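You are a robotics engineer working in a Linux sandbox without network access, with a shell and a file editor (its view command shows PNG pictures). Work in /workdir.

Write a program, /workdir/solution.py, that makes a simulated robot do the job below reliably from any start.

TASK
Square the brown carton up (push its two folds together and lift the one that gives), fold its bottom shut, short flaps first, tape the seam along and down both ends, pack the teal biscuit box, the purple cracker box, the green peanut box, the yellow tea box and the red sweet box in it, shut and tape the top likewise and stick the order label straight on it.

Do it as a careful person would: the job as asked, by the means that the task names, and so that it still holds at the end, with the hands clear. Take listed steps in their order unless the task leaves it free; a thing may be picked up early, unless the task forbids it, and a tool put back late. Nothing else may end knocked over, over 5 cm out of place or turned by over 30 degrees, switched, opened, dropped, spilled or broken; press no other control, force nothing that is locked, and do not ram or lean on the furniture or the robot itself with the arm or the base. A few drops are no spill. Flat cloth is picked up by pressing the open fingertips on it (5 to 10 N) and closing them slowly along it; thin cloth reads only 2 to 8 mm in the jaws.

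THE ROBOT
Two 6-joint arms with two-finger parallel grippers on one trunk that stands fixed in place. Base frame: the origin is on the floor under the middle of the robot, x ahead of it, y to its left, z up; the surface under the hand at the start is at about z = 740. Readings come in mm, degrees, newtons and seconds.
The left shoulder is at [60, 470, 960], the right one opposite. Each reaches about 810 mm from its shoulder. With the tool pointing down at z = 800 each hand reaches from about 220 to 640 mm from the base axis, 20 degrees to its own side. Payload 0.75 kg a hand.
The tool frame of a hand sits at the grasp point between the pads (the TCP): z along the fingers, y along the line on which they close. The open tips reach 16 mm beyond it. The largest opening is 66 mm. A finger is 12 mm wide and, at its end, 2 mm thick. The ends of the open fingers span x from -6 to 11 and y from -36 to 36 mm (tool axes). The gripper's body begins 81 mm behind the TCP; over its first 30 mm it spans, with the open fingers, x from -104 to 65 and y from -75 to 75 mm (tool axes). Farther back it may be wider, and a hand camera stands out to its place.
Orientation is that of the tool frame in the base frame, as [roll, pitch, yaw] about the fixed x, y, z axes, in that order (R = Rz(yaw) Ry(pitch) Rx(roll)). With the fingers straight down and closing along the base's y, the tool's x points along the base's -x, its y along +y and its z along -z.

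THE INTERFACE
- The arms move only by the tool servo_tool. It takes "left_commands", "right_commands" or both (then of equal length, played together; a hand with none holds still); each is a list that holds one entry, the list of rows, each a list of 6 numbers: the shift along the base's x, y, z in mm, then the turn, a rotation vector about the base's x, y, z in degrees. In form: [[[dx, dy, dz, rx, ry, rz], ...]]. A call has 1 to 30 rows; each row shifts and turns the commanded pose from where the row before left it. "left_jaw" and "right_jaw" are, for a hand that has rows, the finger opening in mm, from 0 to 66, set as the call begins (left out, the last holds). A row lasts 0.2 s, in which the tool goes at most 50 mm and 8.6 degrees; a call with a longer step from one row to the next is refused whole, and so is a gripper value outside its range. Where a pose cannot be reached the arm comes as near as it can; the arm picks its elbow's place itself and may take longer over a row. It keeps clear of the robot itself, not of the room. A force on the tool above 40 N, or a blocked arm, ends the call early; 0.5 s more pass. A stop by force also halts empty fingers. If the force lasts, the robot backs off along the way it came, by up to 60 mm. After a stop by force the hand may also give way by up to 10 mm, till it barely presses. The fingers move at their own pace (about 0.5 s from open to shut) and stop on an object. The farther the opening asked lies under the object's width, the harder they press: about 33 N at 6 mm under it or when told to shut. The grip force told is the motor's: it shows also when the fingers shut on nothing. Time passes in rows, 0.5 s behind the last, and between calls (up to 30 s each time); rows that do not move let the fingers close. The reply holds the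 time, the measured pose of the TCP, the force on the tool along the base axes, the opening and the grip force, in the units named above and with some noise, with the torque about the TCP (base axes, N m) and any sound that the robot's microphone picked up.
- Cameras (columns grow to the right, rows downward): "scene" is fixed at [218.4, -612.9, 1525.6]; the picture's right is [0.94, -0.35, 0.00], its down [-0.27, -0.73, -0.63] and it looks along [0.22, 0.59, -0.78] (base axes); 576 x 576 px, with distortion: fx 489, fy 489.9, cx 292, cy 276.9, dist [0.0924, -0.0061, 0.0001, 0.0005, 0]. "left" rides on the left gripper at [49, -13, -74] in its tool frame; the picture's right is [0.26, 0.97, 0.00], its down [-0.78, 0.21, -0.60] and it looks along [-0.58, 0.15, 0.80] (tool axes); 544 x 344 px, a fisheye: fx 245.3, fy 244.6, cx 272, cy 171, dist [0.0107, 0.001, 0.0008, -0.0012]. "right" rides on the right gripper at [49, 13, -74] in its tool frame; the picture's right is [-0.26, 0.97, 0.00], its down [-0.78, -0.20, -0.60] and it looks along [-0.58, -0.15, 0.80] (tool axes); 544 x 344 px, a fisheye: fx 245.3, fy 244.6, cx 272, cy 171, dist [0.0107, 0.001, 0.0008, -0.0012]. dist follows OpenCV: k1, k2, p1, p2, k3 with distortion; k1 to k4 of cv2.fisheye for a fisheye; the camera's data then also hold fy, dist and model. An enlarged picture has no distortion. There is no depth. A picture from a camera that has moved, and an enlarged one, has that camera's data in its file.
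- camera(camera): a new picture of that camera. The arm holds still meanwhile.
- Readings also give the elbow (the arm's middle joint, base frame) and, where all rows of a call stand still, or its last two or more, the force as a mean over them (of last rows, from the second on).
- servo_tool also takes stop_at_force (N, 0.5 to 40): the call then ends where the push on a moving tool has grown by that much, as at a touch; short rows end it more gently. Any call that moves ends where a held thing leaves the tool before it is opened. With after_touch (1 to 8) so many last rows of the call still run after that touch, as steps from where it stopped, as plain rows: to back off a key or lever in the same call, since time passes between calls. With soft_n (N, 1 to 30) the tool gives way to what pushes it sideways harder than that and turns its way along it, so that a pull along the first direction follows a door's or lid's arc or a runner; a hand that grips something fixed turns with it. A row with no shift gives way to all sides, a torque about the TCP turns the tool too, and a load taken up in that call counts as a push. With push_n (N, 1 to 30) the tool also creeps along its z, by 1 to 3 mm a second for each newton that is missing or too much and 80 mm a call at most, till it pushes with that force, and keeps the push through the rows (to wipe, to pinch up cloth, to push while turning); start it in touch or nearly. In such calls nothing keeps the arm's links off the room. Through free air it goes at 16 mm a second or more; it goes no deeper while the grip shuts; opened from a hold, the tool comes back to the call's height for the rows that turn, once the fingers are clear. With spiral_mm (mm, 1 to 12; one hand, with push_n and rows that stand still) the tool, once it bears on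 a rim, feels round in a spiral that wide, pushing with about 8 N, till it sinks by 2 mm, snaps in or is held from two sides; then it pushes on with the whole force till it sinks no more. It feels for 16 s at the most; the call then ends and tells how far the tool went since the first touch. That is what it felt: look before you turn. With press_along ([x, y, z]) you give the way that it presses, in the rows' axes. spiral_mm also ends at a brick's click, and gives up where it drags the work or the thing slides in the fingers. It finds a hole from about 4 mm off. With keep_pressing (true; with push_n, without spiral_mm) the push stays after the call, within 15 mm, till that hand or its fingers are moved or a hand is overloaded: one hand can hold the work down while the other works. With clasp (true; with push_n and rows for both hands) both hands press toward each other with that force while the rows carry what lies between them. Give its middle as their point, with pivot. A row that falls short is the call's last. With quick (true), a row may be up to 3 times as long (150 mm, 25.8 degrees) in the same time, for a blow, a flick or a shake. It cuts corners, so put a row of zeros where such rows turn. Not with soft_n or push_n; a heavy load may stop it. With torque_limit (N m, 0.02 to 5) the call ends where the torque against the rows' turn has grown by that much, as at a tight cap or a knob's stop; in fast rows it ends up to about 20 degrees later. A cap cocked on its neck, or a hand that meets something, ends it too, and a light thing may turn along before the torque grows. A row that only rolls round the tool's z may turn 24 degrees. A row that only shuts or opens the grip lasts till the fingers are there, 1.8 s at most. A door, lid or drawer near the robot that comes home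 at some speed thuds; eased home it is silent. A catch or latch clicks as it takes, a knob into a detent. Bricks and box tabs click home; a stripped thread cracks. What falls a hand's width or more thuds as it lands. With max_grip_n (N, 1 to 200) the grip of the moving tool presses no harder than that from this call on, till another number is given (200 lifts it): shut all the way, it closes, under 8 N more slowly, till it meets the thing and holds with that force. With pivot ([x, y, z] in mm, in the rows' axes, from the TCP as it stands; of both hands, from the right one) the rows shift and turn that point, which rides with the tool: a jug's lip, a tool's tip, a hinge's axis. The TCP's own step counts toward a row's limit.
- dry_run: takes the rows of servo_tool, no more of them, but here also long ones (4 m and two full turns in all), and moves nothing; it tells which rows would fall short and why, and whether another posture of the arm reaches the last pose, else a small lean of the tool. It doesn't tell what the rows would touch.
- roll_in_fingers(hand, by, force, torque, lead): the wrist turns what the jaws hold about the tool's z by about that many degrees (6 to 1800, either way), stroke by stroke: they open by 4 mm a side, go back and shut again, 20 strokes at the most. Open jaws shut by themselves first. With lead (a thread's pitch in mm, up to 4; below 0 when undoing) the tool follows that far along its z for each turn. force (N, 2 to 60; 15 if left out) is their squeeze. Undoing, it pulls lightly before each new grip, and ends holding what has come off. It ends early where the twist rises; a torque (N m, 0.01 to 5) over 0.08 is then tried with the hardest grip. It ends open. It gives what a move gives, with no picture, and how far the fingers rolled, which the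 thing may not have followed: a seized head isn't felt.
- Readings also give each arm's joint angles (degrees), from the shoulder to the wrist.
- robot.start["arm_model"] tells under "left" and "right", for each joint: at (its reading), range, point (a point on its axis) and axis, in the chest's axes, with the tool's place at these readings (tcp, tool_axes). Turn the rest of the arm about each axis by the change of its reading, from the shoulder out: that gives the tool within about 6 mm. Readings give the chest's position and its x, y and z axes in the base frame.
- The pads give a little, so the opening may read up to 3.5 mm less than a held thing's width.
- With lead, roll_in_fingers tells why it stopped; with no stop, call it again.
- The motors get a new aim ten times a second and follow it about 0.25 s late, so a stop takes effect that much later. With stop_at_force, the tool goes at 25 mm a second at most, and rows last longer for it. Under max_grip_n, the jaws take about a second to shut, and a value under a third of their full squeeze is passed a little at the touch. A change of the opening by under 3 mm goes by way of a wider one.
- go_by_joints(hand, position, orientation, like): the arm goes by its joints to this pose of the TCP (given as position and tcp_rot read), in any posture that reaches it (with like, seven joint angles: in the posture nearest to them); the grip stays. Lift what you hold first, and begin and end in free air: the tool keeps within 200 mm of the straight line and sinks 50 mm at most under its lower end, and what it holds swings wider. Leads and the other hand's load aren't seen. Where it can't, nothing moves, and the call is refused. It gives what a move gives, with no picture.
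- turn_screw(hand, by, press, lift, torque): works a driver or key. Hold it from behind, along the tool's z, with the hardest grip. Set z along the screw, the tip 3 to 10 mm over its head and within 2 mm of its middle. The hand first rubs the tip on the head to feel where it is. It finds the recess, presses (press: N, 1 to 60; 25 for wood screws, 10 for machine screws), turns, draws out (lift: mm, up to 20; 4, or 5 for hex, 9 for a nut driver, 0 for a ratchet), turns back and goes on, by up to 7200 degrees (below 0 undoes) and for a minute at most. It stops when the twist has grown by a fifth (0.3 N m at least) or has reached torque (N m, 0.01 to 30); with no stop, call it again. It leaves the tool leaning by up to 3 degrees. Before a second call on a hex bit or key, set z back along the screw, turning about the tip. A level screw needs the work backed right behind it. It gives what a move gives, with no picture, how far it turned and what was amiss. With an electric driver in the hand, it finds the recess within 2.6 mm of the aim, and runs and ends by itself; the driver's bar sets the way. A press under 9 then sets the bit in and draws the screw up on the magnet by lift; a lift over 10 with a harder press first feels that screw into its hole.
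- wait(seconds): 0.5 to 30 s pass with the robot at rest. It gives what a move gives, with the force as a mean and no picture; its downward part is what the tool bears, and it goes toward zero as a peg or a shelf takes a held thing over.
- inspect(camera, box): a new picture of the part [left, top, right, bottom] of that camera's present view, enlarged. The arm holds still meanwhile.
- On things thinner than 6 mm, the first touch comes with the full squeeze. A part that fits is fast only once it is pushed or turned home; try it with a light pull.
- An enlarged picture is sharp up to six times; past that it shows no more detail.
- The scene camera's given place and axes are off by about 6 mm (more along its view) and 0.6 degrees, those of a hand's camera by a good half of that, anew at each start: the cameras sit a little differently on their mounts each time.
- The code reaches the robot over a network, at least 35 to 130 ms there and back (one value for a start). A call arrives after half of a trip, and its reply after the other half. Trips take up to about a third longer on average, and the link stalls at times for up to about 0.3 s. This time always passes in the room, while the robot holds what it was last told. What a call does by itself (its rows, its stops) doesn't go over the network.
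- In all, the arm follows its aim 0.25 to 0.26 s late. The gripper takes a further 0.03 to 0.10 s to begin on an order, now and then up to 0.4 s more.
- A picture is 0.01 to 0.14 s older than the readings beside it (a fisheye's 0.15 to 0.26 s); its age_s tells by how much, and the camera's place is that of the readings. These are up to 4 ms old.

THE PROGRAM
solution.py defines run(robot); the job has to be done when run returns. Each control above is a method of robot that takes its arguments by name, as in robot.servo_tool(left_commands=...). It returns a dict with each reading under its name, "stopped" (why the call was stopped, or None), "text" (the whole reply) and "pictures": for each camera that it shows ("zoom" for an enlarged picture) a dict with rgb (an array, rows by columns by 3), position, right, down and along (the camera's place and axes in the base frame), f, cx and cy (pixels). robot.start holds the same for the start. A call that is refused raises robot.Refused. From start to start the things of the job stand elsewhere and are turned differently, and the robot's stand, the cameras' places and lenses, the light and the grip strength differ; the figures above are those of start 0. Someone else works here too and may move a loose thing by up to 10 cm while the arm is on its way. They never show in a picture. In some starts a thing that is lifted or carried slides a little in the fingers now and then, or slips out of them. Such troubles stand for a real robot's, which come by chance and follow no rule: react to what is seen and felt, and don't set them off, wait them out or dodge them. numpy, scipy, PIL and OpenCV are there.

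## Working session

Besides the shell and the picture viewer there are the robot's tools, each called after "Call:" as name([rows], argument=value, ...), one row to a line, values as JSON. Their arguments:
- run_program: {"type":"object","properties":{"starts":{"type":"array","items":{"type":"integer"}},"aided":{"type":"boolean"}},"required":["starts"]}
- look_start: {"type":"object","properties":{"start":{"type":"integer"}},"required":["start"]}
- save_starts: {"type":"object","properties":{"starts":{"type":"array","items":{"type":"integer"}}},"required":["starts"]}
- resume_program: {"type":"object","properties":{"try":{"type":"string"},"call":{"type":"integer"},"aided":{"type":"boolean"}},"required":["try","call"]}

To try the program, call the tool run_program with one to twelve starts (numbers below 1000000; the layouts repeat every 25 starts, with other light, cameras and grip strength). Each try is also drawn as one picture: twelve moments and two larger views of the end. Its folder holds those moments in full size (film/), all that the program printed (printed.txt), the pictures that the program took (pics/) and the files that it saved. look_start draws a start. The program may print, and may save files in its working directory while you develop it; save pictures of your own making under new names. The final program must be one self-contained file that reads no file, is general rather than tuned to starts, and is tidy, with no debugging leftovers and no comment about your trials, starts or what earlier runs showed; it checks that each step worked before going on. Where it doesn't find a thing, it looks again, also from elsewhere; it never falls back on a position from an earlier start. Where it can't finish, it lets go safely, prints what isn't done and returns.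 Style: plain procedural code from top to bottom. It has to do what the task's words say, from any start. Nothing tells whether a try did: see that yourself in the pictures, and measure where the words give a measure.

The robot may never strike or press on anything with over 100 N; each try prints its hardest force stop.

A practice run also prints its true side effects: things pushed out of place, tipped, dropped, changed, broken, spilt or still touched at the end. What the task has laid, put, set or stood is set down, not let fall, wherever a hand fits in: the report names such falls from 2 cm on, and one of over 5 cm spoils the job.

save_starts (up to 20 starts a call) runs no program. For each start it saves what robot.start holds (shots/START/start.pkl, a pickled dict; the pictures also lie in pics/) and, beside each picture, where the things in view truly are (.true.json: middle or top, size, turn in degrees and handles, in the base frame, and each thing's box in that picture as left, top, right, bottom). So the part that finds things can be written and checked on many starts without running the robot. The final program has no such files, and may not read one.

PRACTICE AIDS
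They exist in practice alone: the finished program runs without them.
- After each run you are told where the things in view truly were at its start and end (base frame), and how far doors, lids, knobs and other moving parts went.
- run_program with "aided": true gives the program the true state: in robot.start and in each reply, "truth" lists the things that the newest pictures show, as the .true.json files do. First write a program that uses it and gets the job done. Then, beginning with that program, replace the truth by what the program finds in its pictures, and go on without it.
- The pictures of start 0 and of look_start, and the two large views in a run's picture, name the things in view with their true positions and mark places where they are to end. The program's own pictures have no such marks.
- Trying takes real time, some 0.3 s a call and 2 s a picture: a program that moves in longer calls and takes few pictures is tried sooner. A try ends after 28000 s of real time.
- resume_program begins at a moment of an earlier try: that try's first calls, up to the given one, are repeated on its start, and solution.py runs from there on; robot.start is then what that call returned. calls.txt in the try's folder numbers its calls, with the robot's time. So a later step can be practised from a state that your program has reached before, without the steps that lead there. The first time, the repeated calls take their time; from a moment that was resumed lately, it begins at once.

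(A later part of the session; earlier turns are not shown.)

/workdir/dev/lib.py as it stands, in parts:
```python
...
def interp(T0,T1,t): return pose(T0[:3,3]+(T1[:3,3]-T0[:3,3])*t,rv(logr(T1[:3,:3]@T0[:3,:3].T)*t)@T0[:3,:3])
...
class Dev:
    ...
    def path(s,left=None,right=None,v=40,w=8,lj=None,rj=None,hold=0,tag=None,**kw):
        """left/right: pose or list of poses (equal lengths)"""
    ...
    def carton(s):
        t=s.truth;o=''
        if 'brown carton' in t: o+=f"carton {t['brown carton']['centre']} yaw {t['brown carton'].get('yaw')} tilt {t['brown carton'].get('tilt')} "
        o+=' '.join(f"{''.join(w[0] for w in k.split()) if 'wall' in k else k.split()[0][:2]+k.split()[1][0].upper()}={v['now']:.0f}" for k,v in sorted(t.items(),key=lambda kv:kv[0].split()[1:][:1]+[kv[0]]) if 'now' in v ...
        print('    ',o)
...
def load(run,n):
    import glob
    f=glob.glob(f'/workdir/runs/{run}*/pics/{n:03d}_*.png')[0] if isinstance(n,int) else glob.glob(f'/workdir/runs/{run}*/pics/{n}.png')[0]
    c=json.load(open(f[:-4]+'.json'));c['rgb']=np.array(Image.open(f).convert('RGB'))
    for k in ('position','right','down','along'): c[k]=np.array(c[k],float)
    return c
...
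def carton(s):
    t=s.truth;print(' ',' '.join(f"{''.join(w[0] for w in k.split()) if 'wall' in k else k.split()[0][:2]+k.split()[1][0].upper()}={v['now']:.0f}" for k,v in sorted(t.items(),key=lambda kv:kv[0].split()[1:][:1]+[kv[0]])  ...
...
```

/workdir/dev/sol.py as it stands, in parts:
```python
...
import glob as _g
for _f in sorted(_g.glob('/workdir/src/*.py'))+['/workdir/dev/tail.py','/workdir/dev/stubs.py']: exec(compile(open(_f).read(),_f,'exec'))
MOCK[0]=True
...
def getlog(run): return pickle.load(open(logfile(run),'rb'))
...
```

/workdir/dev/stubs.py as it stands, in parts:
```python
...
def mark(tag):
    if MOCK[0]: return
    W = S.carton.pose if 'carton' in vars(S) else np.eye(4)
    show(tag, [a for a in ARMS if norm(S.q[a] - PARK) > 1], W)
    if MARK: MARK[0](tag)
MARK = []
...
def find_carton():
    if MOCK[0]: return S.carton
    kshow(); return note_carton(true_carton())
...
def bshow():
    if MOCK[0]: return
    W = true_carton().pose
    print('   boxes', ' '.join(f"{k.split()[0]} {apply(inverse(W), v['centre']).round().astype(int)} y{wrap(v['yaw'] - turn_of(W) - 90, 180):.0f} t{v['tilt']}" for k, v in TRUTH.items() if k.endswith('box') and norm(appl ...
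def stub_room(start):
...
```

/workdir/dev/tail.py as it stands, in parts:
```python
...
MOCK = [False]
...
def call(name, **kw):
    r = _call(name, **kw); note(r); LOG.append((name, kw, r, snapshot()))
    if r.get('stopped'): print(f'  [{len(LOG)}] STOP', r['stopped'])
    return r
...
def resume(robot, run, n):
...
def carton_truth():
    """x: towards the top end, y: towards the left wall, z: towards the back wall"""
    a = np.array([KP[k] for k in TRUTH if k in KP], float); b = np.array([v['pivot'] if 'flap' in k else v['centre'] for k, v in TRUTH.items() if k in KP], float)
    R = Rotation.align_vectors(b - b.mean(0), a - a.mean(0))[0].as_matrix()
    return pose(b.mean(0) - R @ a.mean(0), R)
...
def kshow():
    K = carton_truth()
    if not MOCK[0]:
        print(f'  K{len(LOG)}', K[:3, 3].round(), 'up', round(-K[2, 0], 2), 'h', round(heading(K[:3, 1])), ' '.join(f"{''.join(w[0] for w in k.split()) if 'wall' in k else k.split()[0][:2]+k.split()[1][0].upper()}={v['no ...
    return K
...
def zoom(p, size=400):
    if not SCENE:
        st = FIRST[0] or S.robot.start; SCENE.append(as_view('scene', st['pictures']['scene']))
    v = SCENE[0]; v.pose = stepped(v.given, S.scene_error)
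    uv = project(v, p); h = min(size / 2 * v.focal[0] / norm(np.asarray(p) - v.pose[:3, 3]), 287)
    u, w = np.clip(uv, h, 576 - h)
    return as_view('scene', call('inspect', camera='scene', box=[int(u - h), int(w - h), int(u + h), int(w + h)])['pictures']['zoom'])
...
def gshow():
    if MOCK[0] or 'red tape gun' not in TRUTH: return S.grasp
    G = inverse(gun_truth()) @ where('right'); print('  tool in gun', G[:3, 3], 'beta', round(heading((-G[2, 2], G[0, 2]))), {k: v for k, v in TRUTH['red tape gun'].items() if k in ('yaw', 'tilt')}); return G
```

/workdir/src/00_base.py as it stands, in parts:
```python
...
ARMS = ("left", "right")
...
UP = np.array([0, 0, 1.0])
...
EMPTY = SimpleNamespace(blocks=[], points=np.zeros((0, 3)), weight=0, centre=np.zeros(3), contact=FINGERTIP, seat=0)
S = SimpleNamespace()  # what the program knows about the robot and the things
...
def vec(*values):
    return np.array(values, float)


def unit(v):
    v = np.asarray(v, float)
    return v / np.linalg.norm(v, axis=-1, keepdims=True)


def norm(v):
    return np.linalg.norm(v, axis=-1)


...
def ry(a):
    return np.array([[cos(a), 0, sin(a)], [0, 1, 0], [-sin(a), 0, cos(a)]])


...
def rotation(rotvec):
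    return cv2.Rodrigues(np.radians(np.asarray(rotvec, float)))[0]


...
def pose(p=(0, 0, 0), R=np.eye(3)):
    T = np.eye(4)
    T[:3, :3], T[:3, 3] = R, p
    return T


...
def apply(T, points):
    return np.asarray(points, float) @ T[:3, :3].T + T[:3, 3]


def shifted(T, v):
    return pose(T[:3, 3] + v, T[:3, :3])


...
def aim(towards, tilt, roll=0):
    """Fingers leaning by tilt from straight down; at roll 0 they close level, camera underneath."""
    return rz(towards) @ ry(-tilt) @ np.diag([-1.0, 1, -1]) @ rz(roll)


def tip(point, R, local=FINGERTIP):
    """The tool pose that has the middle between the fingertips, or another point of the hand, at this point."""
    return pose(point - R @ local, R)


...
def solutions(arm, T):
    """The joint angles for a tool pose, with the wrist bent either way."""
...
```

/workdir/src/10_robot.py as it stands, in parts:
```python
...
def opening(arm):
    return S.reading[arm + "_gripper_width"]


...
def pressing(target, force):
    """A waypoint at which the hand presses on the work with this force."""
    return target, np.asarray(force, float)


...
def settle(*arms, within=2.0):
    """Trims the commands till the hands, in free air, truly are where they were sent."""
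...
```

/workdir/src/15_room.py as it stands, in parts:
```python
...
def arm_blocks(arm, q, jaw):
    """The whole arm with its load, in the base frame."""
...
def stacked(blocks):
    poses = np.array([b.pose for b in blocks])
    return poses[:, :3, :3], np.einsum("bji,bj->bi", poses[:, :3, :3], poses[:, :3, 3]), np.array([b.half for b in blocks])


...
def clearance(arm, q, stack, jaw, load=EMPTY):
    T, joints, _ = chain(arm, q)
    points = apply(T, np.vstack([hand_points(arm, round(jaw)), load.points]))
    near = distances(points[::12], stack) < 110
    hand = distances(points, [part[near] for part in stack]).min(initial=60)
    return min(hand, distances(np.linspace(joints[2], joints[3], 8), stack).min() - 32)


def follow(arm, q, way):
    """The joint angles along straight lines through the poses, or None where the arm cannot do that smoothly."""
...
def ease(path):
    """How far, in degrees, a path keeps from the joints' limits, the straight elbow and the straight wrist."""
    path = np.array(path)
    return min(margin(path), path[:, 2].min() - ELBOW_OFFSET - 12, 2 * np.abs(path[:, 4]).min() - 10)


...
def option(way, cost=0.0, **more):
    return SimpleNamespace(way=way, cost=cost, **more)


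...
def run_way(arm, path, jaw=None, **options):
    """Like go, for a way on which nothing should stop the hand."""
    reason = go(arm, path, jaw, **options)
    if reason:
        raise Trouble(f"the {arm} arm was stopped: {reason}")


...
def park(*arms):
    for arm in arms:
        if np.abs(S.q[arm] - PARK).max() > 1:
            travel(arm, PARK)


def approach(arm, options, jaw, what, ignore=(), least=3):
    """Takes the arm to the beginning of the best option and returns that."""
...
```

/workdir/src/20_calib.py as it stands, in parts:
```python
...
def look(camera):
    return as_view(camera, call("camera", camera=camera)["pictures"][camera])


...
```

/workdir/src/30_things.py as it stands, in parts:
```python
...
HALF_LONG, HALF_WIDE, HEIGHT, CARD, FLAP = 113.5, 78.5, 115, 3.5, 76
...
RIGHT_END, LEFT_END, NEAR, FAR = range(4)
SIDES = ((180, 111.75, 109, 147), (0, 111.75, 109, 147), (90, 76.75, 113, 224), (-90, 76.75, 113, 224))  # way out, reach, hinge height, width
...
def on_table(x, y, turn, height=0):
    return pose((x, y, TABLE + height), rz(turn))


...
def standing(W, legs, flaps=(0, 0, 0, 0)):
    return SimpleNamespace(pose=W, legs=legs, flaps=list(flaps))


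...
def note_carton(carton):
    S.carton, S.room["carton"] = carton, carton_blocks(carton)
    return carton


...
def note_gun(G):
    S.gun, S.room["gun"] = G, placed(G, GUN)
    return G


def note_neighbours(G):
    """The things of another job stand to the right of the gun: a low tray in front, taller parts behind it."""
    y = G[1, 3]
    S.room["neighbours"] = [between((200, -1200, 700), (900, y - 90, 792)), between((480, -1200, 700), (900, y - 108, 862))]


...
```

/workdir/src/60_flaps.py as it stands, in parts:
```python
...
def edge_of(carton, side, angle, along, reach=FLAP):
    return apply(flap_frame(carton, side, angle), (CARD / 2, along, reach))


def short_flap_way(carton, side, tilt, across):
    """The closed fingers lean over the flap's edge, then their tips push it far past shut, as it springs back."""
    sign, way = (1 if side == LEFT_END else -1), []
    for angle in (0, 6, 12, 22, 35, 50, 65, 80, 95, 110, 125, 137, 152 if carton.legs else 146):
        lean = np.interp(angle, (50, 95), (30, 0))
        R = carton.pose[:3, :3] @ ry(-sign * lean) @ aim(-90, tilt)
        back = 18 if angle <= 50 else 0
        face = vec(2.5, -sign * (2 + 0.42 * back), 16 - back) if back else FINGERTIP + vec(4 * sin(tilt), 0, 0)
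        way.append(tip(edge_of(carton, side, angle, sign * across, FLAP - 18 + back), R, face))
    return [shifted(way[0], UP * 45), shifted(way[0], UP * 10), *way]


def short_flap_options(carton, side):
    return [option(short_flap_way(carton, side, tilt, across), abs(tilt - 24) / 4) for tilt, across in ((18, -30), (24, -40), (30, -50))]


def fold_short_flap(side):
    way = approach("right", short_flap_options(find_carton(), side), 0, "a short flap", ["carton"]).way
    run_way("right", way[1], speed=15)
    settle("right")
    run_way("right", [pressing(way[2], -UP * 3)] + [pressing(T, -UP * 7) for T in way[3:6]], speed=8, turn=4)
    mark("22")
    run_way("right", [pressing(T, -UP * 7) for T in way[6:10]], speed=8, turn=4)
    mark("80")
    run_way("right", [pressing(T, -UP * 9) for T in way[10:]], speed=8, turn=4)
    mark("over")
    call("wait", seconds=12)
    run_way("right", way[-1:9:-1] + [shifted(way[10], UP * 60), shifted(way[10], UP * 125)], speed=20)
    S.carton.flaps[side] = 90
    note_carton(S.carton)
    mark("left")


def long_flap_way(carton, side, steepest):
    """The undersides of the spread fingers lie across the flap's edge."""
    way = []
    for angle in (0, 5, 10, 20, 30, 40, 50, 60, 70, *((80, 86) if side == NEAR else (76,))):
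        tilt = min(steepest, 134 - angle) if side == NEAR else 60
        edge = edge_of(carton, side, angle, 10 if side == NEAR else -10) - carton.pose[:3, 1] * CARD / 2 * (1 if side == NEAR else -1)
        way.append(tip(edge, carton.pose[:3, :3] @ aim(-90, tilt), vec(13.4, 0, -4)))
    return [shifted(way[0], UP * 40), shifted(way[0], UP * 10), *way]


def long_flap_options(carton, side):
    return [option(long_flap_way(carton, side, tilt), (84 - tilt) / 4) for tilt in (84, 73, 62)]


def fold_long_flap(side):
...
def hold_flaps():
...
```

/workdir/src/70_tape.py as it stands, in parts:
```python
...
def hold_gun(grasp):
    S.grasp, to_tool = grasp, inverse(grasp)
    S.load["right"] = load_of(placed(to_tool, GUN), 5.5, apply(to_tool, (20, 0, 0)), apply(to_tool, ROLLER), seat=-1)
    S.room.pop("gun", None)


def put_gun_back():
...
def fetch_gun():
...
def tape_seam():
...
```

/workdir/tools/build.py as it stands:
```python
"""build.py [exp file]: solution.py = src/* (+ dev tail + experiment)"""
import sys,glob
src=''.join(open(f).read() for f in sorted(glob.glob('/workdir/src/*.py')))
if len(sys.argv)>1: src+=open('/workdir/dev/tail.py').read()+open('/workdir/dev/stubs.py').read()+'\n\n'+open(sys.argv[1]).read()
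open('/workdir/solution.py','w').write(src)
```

```bash
cd /workdir; paste <(sed -n '268,307p' runs/057_start2/calls.txt) <(sed -n '268,307p' runs/058_start2/calls.txt) | head -24; cat > /tmp/a.py <<'E'
import sys; sys.path.insert(0,'/workdir/dev')
from sol import *
st,log=getlog('057')
for n in (271,272,273,274):
    print(n, log[n-1][0], log[n-1][2]['text'].replace('\n',' | ')[:600]); print()
E
python /tmp/a.py
```

```text
268 486.2 s servo_tool	268 486.2 s servo_tool
269 487.3 s servo_tool	269 487.3 s servo_tool
270 488.2 s servo_tool	270 488.2 s servo_tool
271 489.4 s servo_tool	271 489.4 s servo_tool
272 490.2 s servo_tool	272 490.2 s servo_tool
273 491.8 s servo_tool	273 491.8 s servo_tool
274 493.1 s servo_tool	274 493.8 s servo_tool
275 497.1 s servo_tool	275 497.7 s servo_tool
276 499.4 s servo_tool	276 500.1 s servo_tool
277 500.2 s servo_tool	277 500.9 s servo_tool
278 501.1 s servo_tool	278 501.6 s servo_tool
279 501.8 s servo_tool	279 502.4 s servo_tool
280 503.6 s servo_tool	280 504.2 s servo_tool
281 504.9 s servo_tool	281 505.7 s servo_tool
282 507.1 s servo_tool	282 507.9 s servo_tool
283 507.3 s camera	283 508.1 s camera
284 511.2 s servo_tool	284 512.1 s servo_tool
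285 512.4 s servo_tool	285 513.2 s servo_tool
286 513.1 s servo_tool	286 514.0 s servo_tool
287 513.9 s servo_tool	287 514.8 s servo_tool
288 515.0 s servo_tool	288 515.9 s servo_tool
289 515.8 s servo_tool	289 516.7 s servo_tool
290 517.4 s servo_tool	290 518.2 s servo_tool
291 518.8 s servo_tool	291 519.6 s servo_tool
271 servo_tool time_s: 489.4 | left_position: [353.1, 323.9, 782.4] | left_tcp_rot: [177.1, 13.3, 170.9] | left_contact_force: [0.9, -1.1, 5.2] | left_moment: [0.22, 0.21, 0.14] | left_gripper_width: 66.0 | left_grasp_force: 0.1 | left_joint angles: [31.2, 14.9, 0.0, 134.4, -22.1, 20.8, 42.4] | left_elbow: [175.1, 399.8, 1235.1] | right_position: [241.3, -449.6, 1026.1] | right_tcp_rot: [177.5, 19.7, -178.4] | right_contact_force: [-0.2, 0.1, -0.2] | right_moment: [0.02, 0.0, -0.02] | right_gripper_width: 0.0 | right_grasp_force: 21.3 | right_joint angles: [4.9, -48.4, 0.0, 136.4, 1.5, 72.3, 2.5] | right_elb

272 servo_tool time_s: 490.2 | left_position: [352.0, 326.5, 783.1] | left_tcp_rot: [177.3, 13.4, 171.2] | left_contact_force: [6.3, -3.2, -5.6] | left_moment: [-0.01, 0.05, 0.04] | left_gripper_width: 66.0 | left_grasp_force: 0.0 | left_joint angles: [30.8, 14.5, 0.0, 135.0, -22.0, 20.4, 42.2] | left_elbow: [174.0, 401.9, 1236.1] | right_position: [241.3, -449.6, 1026.1] | right_tcp_rot: [177.5, 19.7, -178.4] | right_contact_force: [-0.6, 0.0, -0.4] | right_moment: [0.02, 0.03, -0.07] | right_gripper_width: 0.0 | right_grasp_force: 21.5 | right_joint angles: [4.9, -48.4, 0.0, 136.4, 1.5, 72.3, 2.5] | right_

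273 servo_tool time_s: 491.8 | left_position: [351.8, 327.2, 783.4] | left_tcp_rot: [177.1, 13.6, 170.9] | left_contact_force: [2.1, -0.6, -0.4] | left_mean force: [3.66, -1.8, -1.25] | left_moment: [-0.26, -0.2, 0.0] | left_gripper_width: 46.3 | left_grasp_force: 26.7 | left_joint angles: [30.8, 14.3, 0.0, 135.2, -22.7, 20.3, 42.6] | left_elbow: [173.1, 402.0, 1236.1] | right_position: [241.3, -449.6, 1026.1] | right_tcp_rot: [177.5, 19.7, -178.4] | right_contact_force: [-0.1, -0.6, -0.5] | right_mean force: [0.11, 0.37, 0.04] | right_moment: [-0.01, 0.03, -0.01] | right_gripper_width: 0.0 | right_grasp_for

274 servo_tool time_s: 493.1 | left_position: [350.0, 328.6, 851.3] | left_tcp_rot: [177.0, 13.7, 171.3] | left_contact_force: [1.5, -0.4, -7.2] | left_moment: [-0.12, -0.26, -0.1] | left_gripper_width: 46.3 | left_grasp_force: 26.6 | left_joint angles: [30.8, 2.0, 0.0, 133.1, -14.1, 34.2, 33.4] | left_elbow: [119.8, 433.9, 1258.1] | right_position: [241.3, -449.6, 1026.1] | right_tcp_rot: [177.5, 19.7, -178.4] | right_contact_force: [-0.3, 0.6, -0.9] | right_moment: [0.02, 0.02, -0.02] | right_gripper_width: 0.0 | right_grasp_force: 20.8 | right_joint angles: [4.9, -48.4, 0.0, 136.4, 1.5, 72.3, 2.5] | right
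```

```bash
cd /workdir
cat > exp/top1.py <<'E'
def run(robot):
    resume(robot, '057', 308)
    if not MOCK[0]:
        look('scene'); kshow(); bshow()
        if norm(carton_truth()[:2, 3] - (411, -52)) > 25: return
    def cb(tag):
        kshow()
    MARK.append(cb)
    for side in (RIGHT_END, LEFT_END):
        fold_short_flap(side); call('wait', seconds=2); kshow()
    zoom(apply(S.carton.pose, (0, 0, 100)), 420)
E
python tools/build.py exp/top1.py; timeout 300 python tools/mock2.py 2
```

```text
   call 310 right: carton 6
   call 318 right: carton 6
mock ok, time 58 calls 325
```

Call:
resume_program(try="057_start2", call=308, aided=true)

```text
start 2: the program ran to its end; ended at 566 s after 1 calls; force stops 0; side effects: green peanut box was let fall 2 cm into its place; red sweet box was let fall 5 cm into its place; picture: runs/059_start2/film.png
truly, at the start (base frame, mm): brown carton middle [434.0, 50.0, 742.0], turned -90.0 degrees; teal biscuit box middle [359.0, 225.0, 758.0], turned 2.0 degrees; brown carton inside top [384.0, 50.0, 818.0], turned -90.0 degrees; purple cracker box middle [319.0, 326.0, 760.0], turned 175.0 degrees; green peanut box middle [509.0, 253.0, 757.0], turned -135.0 degrees; yellow tea box middle [667.0, 123.0, 761.0], turned 96.0 degrees; red sweet box middle [606.0, 313.0, 753.0], turned -93.0 degrees; order label middle [649.0, -145.0, 815.0], turned -90.0 degrees; brown carton back bottom flap middle [340.0, -100.0, 751.0], turned to 0.0 degrees (shut 90.0, open 0.0); brown carton front bottom flap middle [340.0, 50.0, 742.0], turned to 0.0 degrees (shut 90.0, open 0.0); brown carton back wall middle [434.0, -100.0, 751.0], turned to 178.0 degrees (shut 90.0, open 0.0); brown carton left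 bottom flap middle [344.0, 85.0, 748.0], turned to 0.0 degrees (shut 90.0, open 0.0); brown carton left wall middle [434.0, 85.0, 748.0], turned to 2.0 degrees (shut 90.0, open 0.0); brown carton back top flap middle [528.0, -100.0, 751.0], turned to 0.0 degrees (shut 90.0, open 0.0); brown carton front top flap middle [528.0, 50.0, 742.0], turned to 0.0 degrees (shut 90.0, open 0.0); brown carton left top flap middle [524.0, 85.0, 748.0], turned to 0.0 degrees (shut 90.0, open 0.0)
truly, at the end (base frame, mm): brown carton middle [445.0, 31.0, 797.0], turned -96.0 degrees; teal biscuit box middle [369.0, -46.0, 765.0], turned 0.0 degrees; brown carton inside top [369.0, 39.0, 748.0], turned -96.0 degrees; purple cracker box middle [323.0, 329.0, 760.0], turned 174.0 degrees; green peanut box middle [392.0, 120.0, 764.0], turned 174.0 degrees; yellow tea box middle [393.0, 68.0, 768.0], turned 175.0 degrees; red sweet box middle [393.0, 21.0, 764.0], turned -4.0 degrees; order label middle [649.0, -145.0, 815.0], turned -90.0 degrees; blue towel middle [385.0, -545.0, 767.0], its own corners [[467.0, -512.0, 768.0], [392.0, -566.0, 752.0], [437.0, -632.0, 756.0], [357.0, -468.0, 748.0]], 21% lying open; white tray middle [389.0, -540.0, 754.0], turned -90.0 degrees; red tape gun middle [483.0, -311.0, 769.0], turned 2.0 degrees; yellow collar middle [564.0, -445.0, 762.0], turned 85.0 degrees; brown carton right top flap middle [357.0, -75.0, 887.0], turned to -0.0 degrees (shut 90.0, open 0.0); red ticket holder middle [584.0, -501.0, 766.0], turned 175.0 degrees; silver stem middle [618.0, -448.0, 796.0], turned 75.0 degrees
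truly, parts that move: brown carton back bottom flap turns from 90 (shut) to 0 (open) degrees: 0 at the start, 0 to 0 on the way, 0 at the end; brown carton front bottom flap turns from 90 (shut) to 0 (open) degrees: 0 at the start, 0 to 0 on the way, 0 at the end; brown carton back wall turns from 90 (shut) to 0 (open) degrees: 178 at the start, 178 to 178 on the way, 178 at the end; brown carton left bottom flap turns from 90 (shut) to 0 (open) degrees: 0 at the start, 0 to 0 on the way, 0 at the end; brown carton left wall turns from 90 (shut) to 0 (open) degrees: 2 at the start, 2 to 2 on the way, 2 at the end; brown carton back top flap turns from 90 (shut) to 0 (open) degrees: 0 at the start, 0 to 0 on the way, 0 at the end; brown carton front top flap turns from 90 (shut) to 0 (open) degrees: 0 at the start, 0 to 0 on the way, 0 at the end; brown carton left top flap turns from 90 (shut) to 0 (open) degrees: 0 at the start, 0 to 0 on the way, 0 at the end
solution.py:1361: UserWarning: Optimal rotation is not uniquely or poorly defined for the given sets of vectors.
  R = Rotation.align_vectors(b - b.mean(0), a - a.mean(0))[0].as_matrix()
  K309 [444. -40. 767.] up 0.3 h 48 
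   boxes teal [-54  51  25] y42 t0 yellow [ 46 110  28] y37 t8 red [11 79 24] y38 t90
```

```bash
cd /workdir; cat > exp/top1.py <<'E'
def run(robot):
    resume(robot, '055', 187); stub_room(2); note_gun(on_table(483, -311, 2, 29)); note_neighbours(S.gun); note_carton(standing(on_table(414, -53, 142), 0))
    if not MOCK[0]:
        look('scene'); kshow()
    def cb(tag):
        kshow()
    MARK.append(cb)
    for side in (RIGHT_END, LEFT_END):
        fold_short_flap(side); call('wait', seconds=2); kshow()
    zoom(apply(S.carton.pose, (0, 0, 100)), 420)
E
python tools/build.py exp/top1.py; timeout 300 python tools/mock2.py 2
```

```text
   call 189 right: carton 6
   call 197 right: carton 6
mock ok, time 58 calls 204
```

Call:
resume_program(try="055_start2", call=187, aided=true)

```text
start 2: the program ran to its end; ended at 413 s after 21 calls; force stops 0; side effects: none; picture: runs/060_start2/film.png
truly, at the start (base frame, mm): brown carton middle [434.0, 50.0, 742.0], turned -90.0 degrees; teal biscuit box middle [359.0, 225.0, 758.0], turned 2.0 degrees; brown carton inside top [384.0, 50.0, 818.0], turned -90.0 degrees; purple cracker box middle [319.0, 326.0, 760.0], turned 175.0 degrees; green peanut box middle [509.0, 253.0, 757.0], turned -135.0 degrees; yellow tea box middle [667.0, 123.0, 761.0], turned 96.0 degrees; red sweet box middle [606.0, 313.0, 753.0], turned -93.0 degrees; order label middle [649.0, -145.0, 815.0], turned -90.0 degrees; brown carton back bottom flap middle [340.0, -100.0, 751.0], turned to 0.0 degrees (shut 90.0, open 0.0); brown carton front bottom flap middle [340.0, 50.0, 742.0], turned to 0.0 degrees (shut 90.0, open 0.0); brown carton back wall middle [434.0, -100.0, 751.0], turned to 178.0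 degrees (shut 90.0, open 0.0); brown carton left bottom flap middle [344.0, 85.0, 748.0], turned to 0.0 degrees (shut 90.0, open 0.0); brown carton left wall middle [434.0, 85.0, 748.0], turned to 2.0 degrees (shut 90.0, open 0.0); brown carton back top flap middle [528.0, -100.0, 751.0], turned to 0.0 degrees (shut 90.0, open 0.0); brown carton front top flap middle [528.0, 50.0, 742.0], turned to 0.0 degrees (shut 90.0, open 0.0); brown carton left top flap middle [524.0, 85.0, 748.0], turned to 0.0 degrees (shut 90.0, open 0.0)
truly, at the end (base frame, mm): brown carton middle [484.0, -3.0, 797.0], turned -39.0 degrees; teal biscuit box middle [356.0, 227.0, 758.0], turned 3.0 degrees; brown carton inside top [435.0, -63.0, 748.0], turned -39.0 degrees; purple cracker box middle [319.0, 326.0, 760.0], turned 175.0 degrees; green peanut box middle [509.0, 253.0, 757.0], turned -135.0 degrees; yellow tea box middle [667.0, 123.0, 761.0], turned 96.0 degrees; red sweet box middle [606.0, 313.0, 753.0], turned -93.0 degrees; order label middle [649.0, -145.0, 815.0], turned -90.0 degrees; brown carton front top flap middle [484.0, -3.0, 891.0], turned to 0.0 degrees (shut 90.0, open 0.0); brown carton left top flap middle [381.0, -16.0, 855.0], turned to 81.7 degrees (shut 90.0, open 0.0); brown carton back top flap middle [391.0, -125.0, 891.0], turned to 0.7 degrees (shut 90.0, open 0.0); brown carton right top flap middle [496.0, -114.0, 866.0], turned to 64.7 degrees (shut 90.0, open 0.0); brown carton left wall middle [350.0, 6.0, 797.0], turned to 87.8 degrees (shut 90.0, open 0.0); brown carton back wall middle [391.0, -126.0, 798.0], turned to 92.2 degrees (shut 90.0, open 0.0); brown carton right wall middle [524.0, -135.0, 797.0], turned to 87.8 degrees (shut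 90.0, open 0.0); brown carton front bottom flap middle [459.0, -33.0, 742.0], turned to 90.1 degrees (shut 90.0, open 0.0)
truly, parts that move: brown carton back bottom flap turns from 90 (shut) to 0 (open) degrees: 0 at the start, 0 to 90.1 on the way, 89.9 at the end; brown carton front bottom flap turns from 90 (shut) to 0 (open) degrees: 0 at the start, 0 to 90.2 on the way, 90.1 at the end; brown carton back wall turns from 90 (shut) to 0 (open) degrees: 178 at the start, 92.2 to 178 on the way, 92.2 at the end; brown carton left bottom flap turns from 90 (shut) to 0 (open) degrees: 0 at the start, 0 to 89.9 on the way, 89.8 at the end; brown carton left wall turns from 90 (shut) to 0 (open) degrees: 2 at the start, 2 to 87.8 on the way, 87.8 at the end; brown carton back top flap turns from 90 (shut) to 0 (open) degrees: 0 at the start, 0 to 0.7 on the way, 0.7 at the end; brown carton front top flap turns from 90 (shut) to 0 (open) degrees: 0 at the start, -0.2 to 0.1 on the way, 0 at the end; brown carton left top flap turns from 90 (shut) to 0 (open) degrees: 0 at the start, 0 to 135.3 on the way, 81.7 at the end
  K188 [413. -54. 797.] up -1.0 h 142 bw=92
  K188 [413. -54. 797.] up -1.0 h 142 bw=92
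[193] 22 |R [-100  -45  176] e[1 2 5] r0 F[ 1 -1 14] w0
  K193 [413. -54. 797.] up -1.0 h 142 baB=90 bw=92 frB=90 riB=93 riT=25
[194] 80 |R [-62 -37 111] e[ -7   4 -10] r1 F[-1  2  5] w0
  K194 [407. -52. 797.] up -1.0 h 142 baB=90 bw=92 frB=90 riB=93 riT=96
[195] over |R [-70 -37  50] e[  8   5 -13] r2 F[3 9 7] w0
  K195 [457. -87. 797.] up -1.0 h 138 baB=90 bw=92 frB=90 leB=90 riB=93 riT=80
[197] left |R [-54 -41 232] e[0 0 1] r1 F[-1 -1 -5] w0
  K197 [460. -89. 797.] up -1.0 h 139 bw=92 frB=90 riT=65
  K198 [460. -89. 797.] up -1.0 h 139 bw=92 frB=90 riT=65
  K198 [460. -89. 797.] up -1.0 h 139 bw=92 frB=90 riT=65
[202] 22 |R [101 -49 169] e[-1 -1 -2] r0 F[ 0  2 10] w0
  K202 [460. -88. 797.] up -1.0 h 139 bw=92 frB=90 leB=90 leT=24 riT=65
[203] 80 |R [ 66 -39 119] e[12  2 -2] r1 F[ 2 -6  4] w0
  K203 [460. -90. 797.] up -1.0 h 139 bw=92 frB=90 leB=90 leT=86 riT=65
[204] over |R [ 69 -35  50] e[ -9   7 -13] r2 F[-2  2  6] w0
  K204 [443. -75. 797.] up -1.0 h 141 baB=90 bw=92 frB=90 leB=90 leT=135 riB=93
[206] left |R [ 53 -43 233] e[-1 -2  2] r1 F[ 0 -2 -6] w0
  K206 [437. -64. 797.] up -1.0 h 142 bw=92 frB=90 leT=82 riT=65
  K207 [437. -64. 797.] up -1.0 h 142 bw=92 frB=90 leT=82 riT=65
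```

```bash
cd /workdir; python - <<'E'
s=open('src/60_flaps.py').read()
a=s.index('def short_flap_way'); b=s.index('def long_flap_way')
s=s[:a]+'''def short_flap_way(carton, side, tilt, across):
    """One of the open fingers leans over the flap's edge and pushes it shut; then the two go down astride its hinge."""
    sign, way = (1 if side == LEFT_END else -1), []
    for angle in (0, 6, 12, 22, 35, 50, 65, 80, 95):
        R = carton.pose[:3, :3] @ ry(-sign * np.interp(angle, (50, 95), (30, 0))) @ aim(-90, tilt)
        back = 18 if angle <= 50 else 0
        face = vec(2.5, -sign * (35 + 0.42 * back), 16 - back)
        way.append(tip(edge_of(carton, side, angle, sign * across, FLAP if back else 57), R, face))
    for u, below in ((90, 12), (92, 35), (101, 35)):
        way.append(carton.pose @ tip(vec(sign * u, across, carton.legs + SIDES[side][2] - below), aim(-90, tilt)))
    return [shifted(way[0], UP * 45), shifted(way[0], UP * 10), *way]


def short_flap_options(carton, side):
    return [option(short_flap_way(carton, side, tilt, across), abs(tilt - 24) / 4) for tilt, across in ((18, -20), (24, -30), (30, -40))]


def fold_short_flap(side):
    """The card springs back, so the flap is squeezed far past shut and held there for a while."""
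    *way, astride, low, squeeze = approach("right", short_flap_options(find_carton(), side), 66, "a short flap", ["carton"]).way
    run_way("right", way[1], speed=15)
    settle("right")
    run_way("right", [pressing(T, -UP * force) for T, force in zip(way[2:], (3, 7, 7, 7, 7, 6, 5, 4, 4))]
            + [pressing(astride, -UP * 5)], speed=8, turn=4)
    mark("astride")
    run_way("right", pressing(low, -UP * 5), 50, speed=8)
    mark("low")
    run_way("right", squeeze, 22, speed=4, hold=3, max_grip_n=15)
    mark("squeezed")
    call("wait", seconds=10)
    run_way("right", [low, astride], 50, speed=8, max_grip_n=200)
    run_way("right", [shifted(astride, UP * 50), shifted(astride, UP * 130)], 66, speed=20)
    S.carton.flaps[side] = 90
    note_carton(S.carton)
    mark("left")


'''+s[b:]
open('src/60_flaps.py','w').write(s)
E
cat > exp/top1.py <<'E'
def run(robot):
    resume(robot, '055', 187); stub_room(2); note_gun(on_table(483, -311, 2, 29)); note_neighbours(S.gun); note_carton(standing(on_table(414, -53, 142), 0))
    S.gun_home = S.gun
    if not MOCK[0]:
        look('scene'); kshow()
    def cb(tag):
        kshow()
    MARK.append(cb)
    for side in (RIGHT_END, LEFT_END):
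        fold_short_flap(side)
    zoom(apply(S.carton.pose, (0, 0, 100)), 420)
    for side in (NEAR, FAR):
        fold_long_flap(side)
    hold_flaps()
    zoom(apply(S.carton.pose, (0, 0, 100)), 420)
E
python tools/build.py exp/top1.py; timeout 300 python tools/mock2.py 2
```

```text
   call 189 right: carton 6
   call 194 right: carton -2
   call 195 right: carton 2
   call 197 right: carton 6
   call 202 right: carton -2
   call 203 right: carton 1Traceback (most recent call last):
  File "/workdir/tools/mock2.py", line 36, in <module>
    R=Robot();g['run'](R);print('mock ok, time',round(R.t),'calls',R.n)
              ~~~~~~~~^^^
  File "/workdir/solution.py", line 1463, in run
    fold_long_flap(side)
    ~~~~~~~~~~~~~~^^^^^^
  File "/workdir/solution.py", line 900, in fold_long_flap
    way = approach("right", long_flap_options(find_carton(), side), 36, "a long flap", ["carton"]).way
          ~~~~~~~~^^^^^^^^^^^^^^^^^^^^^^^^^^^^^^^^^^^^^^^^^^^^^^^^^^^^^^^^^^^^^^^^^^^^^^^^^^^^^^^^
  File "/workdir/solution.py", line 565, in approach
    raise Trouble(f"the {arm} hand cannot get at {what}")
Trouble: the right hand cannot get at a long flap
```

```bash
cd /workdir; cat >> dev/stubs.py <<'E'
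def why(arm, options, jaw, ignore=(), load=EMPTY, n=8):
    other = ARMS[arm == 'left']; room = {**S.room, other: arm_blocks(other, S.q[other], opening(other))}; out = []
    for k, o in enumerate(options):
        best = None
        for q in solutions(arm, o.way[0]):
            path = follow(arm, q, o.way)
            if path and (best is None or ease(path) > ease(best)): best = path
        if best is None:
            out.append((-99, f'{k}: no path; reachable ' + ''.join('y' if solutions(arm, T) else 'n' for T in o.way))); continue
        P = np.array(best); c = {name: min(clearance(arm, q, stacked(b), jaw, load) for q in best) for name, b in room.items() if name not in ignore}
        out.append((ease(best), f"{k}: ease {ease(best):.0f} q {P.min(0).round().astype(int)}..{P.max(0).round().astype(int)} " + ' '.join(f'{a} {b:.0f}' for a, b in c.items() if b < 16)))
    for e, t in sorted(out, key=lambda x: -x[0])[:n]: print('   ', t)
_approach = approach
def approach(arm, options, jaw, what, ignore=(), least=3):
    try: return _approach(arm, options, jaw, what, ignore, least)
    except Trouble as e:
        if 'cannot get at' in str(e): why(arm, options, jaw, ignore, S.load[arm])
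        raise
E
python tools/build.py exp/top1.py; timeout 300 python tools/mock2.py 2 2>&1 | grep -v '^  File\|^    [a-z~R]\|^          ' | tail; cat exp/long1.py | head -40
```

```text
   call 194 right: carton -2
   call 195 right: carton 2
   call 197 right: carton 6
   call 202 right: carton -2
   call 203 right: carton 1
    0: no path; reachable yyyyyyyyyyyyy
    1: no path; reachable yyyyyyyyyyyyy
    2: no path; reachable yyyyyyyyyyyyy
Traceback (most recent call last):
Trouble: the right hand cannot get at a long flap
def edge(W, side, u, a, drop=0):
    return apply(W, (u, side * (76.75 - 76 * sin(a)), 187 + 76 * cos(a) - drop))
def under(d): return vec(8 + 0.27 * d, 0, 16 - d)
def run(robot):
    resume_old(robot, '040', 85)
    W = work(kshow()); h = heading(W[:3, 0]); world(W, 76, (80, 90))
    go('right', shifted(goal('right'), UP * 30))
    for a in ARMS: fix_command(a)
    def near(a, drop): return tip(edge(W, 1, -10, a, drop), aim(h - 90, min(84, 134 - a)), under(20))
    go('right', [shifted(goal('right'), UP * 30), posture('right', near(0, -60)), near(0, -10)], jaw=36); show('above', W=W)
    settle('right'); show('settled', W=W); zoom(edge(W, 1, 0, 0), 420)
    WORLD[:] = []
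    for angles in ((0, 5, 10, 20), (30, 40), (50, 60), (70, 80, 86)):
        if go('right', [pressing(near(a, 0), -UP * (8 if a else 3)) for a in angles], speed=8, turn=4): return
        show(angles[-1], ['right'], W); kshow()
    zoom(edge(W, 1, 0, 0), 420); call('wait', seconds=2)
    W = work(kshow()); h = heading(W[:3, 0])
    def far(a, drop): return tip(edge(W, -1, -10, a, drop), aim(h - 90, 60), under(20))
    go('right', [shifted(near(80, 0), UP * 110 + 20 * W[:3, 1]), far(0, -35), far(0, -10)]); settle('right'); show('above', ['right'], W); kshow()
    for angles in ((0, 5, 10, 20), (30, 40), (50, 60), (70, 76)):
        if go('right', [pressing(far(a, 0), -UP * (9 if a else 3)) for a in angles], speed=8, turn=4): return
        show(angles[-1], ['right'], W); kshow()
    zoom(edge(W, 1, 0, 0), 420)
```

```bash
cd /workdir; python - <<'E'
s=open('src/60_flaps.py').read()
s=s.replace('def long_flap_way(carton, side, steepest):','def long_flap_way(carton, side, steepest, skew):')
s=s.replace("carton.pose[:3, :3] @ aim(-90, tilt), vec(13.4, 0, -4)))","carton.pose[:3, :3] @ aim(-90, tilt) @ rotation(unit((1, 0, 0.27)) * skew), vec(13.4, 0, -4)))")
s=s.replace("""    return [option(long_flap_way(carton, side, tilt), (84 - tilt) / 4) for tilt in (84, 73, 62)]""",
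"""    return [option(long_flap_way(carton, side, tilt, skew), (84 - tilt) / 4 + abs(skew) / 5)
            for tilt in ((84, 73, 62) if side == NEAR else (84,)) for skew in (0, -12, 12, -22, 22)]""")
open('src/60_flaps.py','w').write(s)
E
python tools/build.py exp/top1.py; timeout 300 python tools/mock2.py 2 2>&1 | grep -v '^  File\|^    [a-z~R]\|^          ' | tail
```

```text
   call 189 right: carton 6
   call 194 right: carton -2
   call 195 right: carton 2
   call 197 right: carton 6
   call 202 right: carton -2
   call 203 right: carton 1
   call 213 left: right 4
   call 214 left: carton -2 right 3
mock ok, time 83 calls 217
```

Call:
resume_program(try="055_start2", call=187, aided=true)

```text
start 2: the program ran to its end; ended at 445 s after 38 calls; force stops 0; side effects: order box back top is still touched; order box front top is still touched; picture: runs/061_start2/film.png
truly, at the start (base frame, mm): brown carton middle [434.0, 50.0, 742.0], turned -90.0 degrees; teal biscuit box middle [359.0, 225.0, 758.0], turned 2.0 degrees; brown carton inside top [384.0, 50.0, 818.0], turned -90.0 degrees; purple cracker box middle [319.0, 326.0, 760.0], turned 175.0 degrees; green peanut box middle [509.0, 253.0, 757.0], turned -135.0 degrees; yellow tea box middle [667.0, 123.0, 761.0], turned 96.0 degrees; red sweet box middle [606.0, 313.0, 753.0], turned -93.0 degrees; order label middle [649.0, -145.0, 815.0], turned -90.0 degrees; brown carton back bottom flap middle [340.0, -100.0, 751.0], turned to 0.0 degrees (shut 90.0, open 0.0); brown carton front bottom flap middle [340.0, 50.0, 742.0], turned to 0.0 degrees (shut 90.0, open 0.0); brown carton back wall middle [434.0, -100.0, 751.0], turned to 178.0 degrees (shut 90.0, open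 0.0); brown carton left bottom flap middle [344.0, 85.0, 748.0], turned to 0.0 degrees (shut 90.0, open 0.0); brown carton left wall middle [434.0, 85.0, 748.0], turned to 2.0 degrees (shut 90.0, open 0.0); brown carton back top flap middle [528.0, -100.0, 751.0], turned to 0.0 degrees (shut 90.0, open 0.0); brown carton front top flap middle [528.0, 50.0, 742.0], turned to 0.0 degrees (shut 90.0, open 0.0); brown carton left top flap middle [524.0, 85.0, 748.0], turned to 0.0 degrees (shut 90.0, open 0.0)
truly, at the end (base frame, mm): brown carton middle [432.0, -6.0, 797.0], turned -39.0 degrees; teal biscuit box middle [356.0, 227.0, 758.0], turned 3.0 degrees; purple cracker box middle [319.0, 326.0, 760.0], turned 175.0 degrees; green peanut box middle [509.0, 253.0, 757.0], turned -135.0 degrees; yellow tea box middle [667.0, 123.0, 761.0], turned 96.0 degrees; red sweet box middle [606.0, 313.0, 753.0], turned -93.0 degrees; order label middle [649.0, -145.0, 815.0], turned -90.0 degrees; brown carton left top flap middle [329.0, -19.0, 845.0], turned to 95.5 degrees (shut 90.0, open 0.0); brown carton front top flap middle [408.0, -35.0, 853.0], turned to 90.5 degrees (shut 90.0, open 0.0); brown carton left wall middle [299.0, 4.0, 797.0], turned to 87.8 degrees (shut 90.0, open 0.0); brown carton right top flap middle [442.0, -114.0, 847.0], turned to 93.2 degrees (shut 90.0, open 0.0); brown carton back top flap middle [363.0, -98.0, 853.0], turned to 90.4 degrees (shut 90.0, open 0.0); brown carton left bottom flap middle [329.0, -19.0, 745.0], turned to 89.7 degrees (shut 90.0, open 0.0); brown carton back wall middle [339.0, -128.0, 797.0], turned to 92.2 degrees (shut 90.0, open 0.0); brown carton right wall middle [472.0, -137.0, 797.0], turned to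 87.8 degrees (shut 90.0, open 0.0); brown carton right bottom flap middle [442.0, -114.0, 747.0], turned to 92.2 degrees (shut 90.0, open 0.0)
truly, parts that move: brown carton back bottom flap turns from 90 (shut) to 0 (open) degrees: 0 at the start, 0 to 90.1 on the way, 90 at the end; brown carton front bottom flap turns from 90 (shut) to 0 (open) degrees: 0 at the start, 0 to 90.2 on the way, 90 at the end; brown carton back wall turns from 90 (shut) to 0 (open) degrees: 178 at the start, 92.2 to 178 on the way, 92.2 at the end; brown carton left bottom flap turns from 90 (shut) to 0 (open) degrees: 0 at the start, 0 to 89.9 on the way, 89.7 at the end; brown carton left wall turns from 90 (shut) to 0 (open) degrees: 2 at the start, 2 to 87.8 on the way, 87.8 at the end; brown carton back top flap turns from 90 (shut) to 0 (open) degrees: 0 at the start, 0 to 90.4 on the way, 90.4 at the end; brown carton front top flap turns from 90 (shut) to 0 (open) degrees: 0 at the start, 0 to 90.5 on the way, 90.5 at the end; brown carton left top flap turns from 90 (shut) to 0 (open) degrees: 0 at the start, 0 to 157.8 on the way, 95.5 at the end
  K188 [413. -54. 797.] up -1.0 h 142 bw=92
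  K188 [413. -54. 797.] up -1.0 h 142 bw=92
[193] astride |R [-92 -28  93] e[-2  2 -4] r1 F[-2 -3  7] w66
  K193 [409. -55. 797.] up -1.0 h 141 baB=90 bw=92 frB=90 leB=90 riB=93 riT=113
[194] low |R [-92 -26  69] e[ 0  4 -5] r1 F[-1 -1  7] w50
  K194 [410. -56. 797.] up -1.0 h 140 baB=90 bw=92 frB=90 leB=90 riB=93 riT=135
[195] squeezed |R [-100  -30   72] e[ 1  0 -2] r0 F[3 8 1] w21
  K195 [406. -51. 799.] up -1.0 h 142 baB=90 bw=92 frB=90 riB=93 riT=158
[198] left |R [-86 -31 228] e[ 4 -1  1] r0 F[ 1 -1 -6] w66
  K198 [409. -52. 797.] up -1.0 h 141 baB=90 bw=92 frB=90 riB=92 riT=94
  K198 [409. -52. 797.] up -1.0 h 141 baB=90 bw=92 frB=90 riB=92 riT=94
[203] astride |R [ 92 -27  92] e[ 2  3 -5] r1 F[ 0 -2  7] w66
  K203 [410. -60. 797.] up -1.0 h 141 baB=90 bw=92 frB=90 leB=90 leT=120 riT=94
[204] low |R [ 91 -27  68] e[-1  3 -6] r1 F[ 2 -2  7] w50
  K204 [401. -52. 797.] up -1.0 h 142 baB=90 bw=92 frB=90 leB=90 leT=136 riT=93
[205] squeezed |R [102 -29  72] e[ 1  1 -2] r1 F[-2 11  0] w23
  K205 [401. -54. 800.] up -1.0 h 140 baB=90 bw=92 frB=90 leB=90 leT=158 riT=93
[208] left |R [ 90 -32 230] e[ 0 -2  3] r0 F[-1 -2 -5] w66
  K208 [400. -53. 798.] up -1.0 h 139 baB=90 bw=92 frB=90 leB=90 leT=96 riT=93
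  K209 [400. -53. 798.] up -1.0 h 139 baB=90 bw=92 frB=90 leB=90 leT=96 riT=93
[212] long |R [ -7 -20 109] e[-1  2 -6] r1 F[-1  8  9] w36
  K212 [397. -55. 797.] up -1.0 h 140 baB=90 baT=90 bw=92 frB=90 leT=96 riB=92 riT=93
  K214 [394. -57. 797.] up -1.0 h 140 baB=90 baT=52 bw=92 frB=90 leT=96 riT=93
[219] long |R [ -5 -25 131] e[ 1 -1 -2] r1 F[ 0 -7 11] w36
  K219 [386. -66. 797.] up -1.0 h 141 baT=74 bw=92 frB=90 frT=82 leT=96 riT=93
  K219 [386. -66. 797.] up -1.0 h 141 baT=74 bw=92 frB=90 frT=82 leT=96 riT=93
[224] held |L [ 81  -1 118] e[-3 -1  3] r1 F[ 3 -3 28] w62 |R [-27 -36 173] e[ 0 -1  1] r1 F[ 0  0 -5] w36
  K224 [386. -67. 797.] up -1.0 h 141 baT=90 bw=92 frT=90 leB=90 leT=96 riT=93
```

```bash
cd /workdir
cat > exp/top2.py <<'E'
def run(robot):
    resume(robot, '061', 224)
    if not MOCK[0]:
        look('scene'); kshow()
    else: note_carton(standing(on_table(386, -67, 141), 0, [90] * 4))
    def cb(tag):
        kshow()
        if tag == 'gun lifted' and not MOCK[0]:
            look('scene'); hold_gun(gshow())
        if tag in ('first end', 'second half', 'away'): gshow()
        if tag in ('touch', 'last end'): zoom(apply(S.carton.pose, (0, 0, 100)), 420)
    MARK.append(cb)
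    fetch_gun(); tape_seam(); put_gun_back(); park(*ARMS)
    zoom(apply(S.carton.pose, (0, 0, 100)), 420)
E
python tools/build.py exp/top2.py; timeout 300 python tools/mock2.py 2 2>&1 | grep -v '^  File\|^    [a-z~R]\|^          ' | tail -20
```

```text
!! call 226 right margin 46 q5 13 jump 24 [ 26.6  17.1 131.9 -84.3  12.9 -71.1] [ 434.5 -331.6  803.1]
   call 229 right: gun -10
   call 232 right: carton -1
   call 252 right: table -11
mock ok, time 88 calls 258
```

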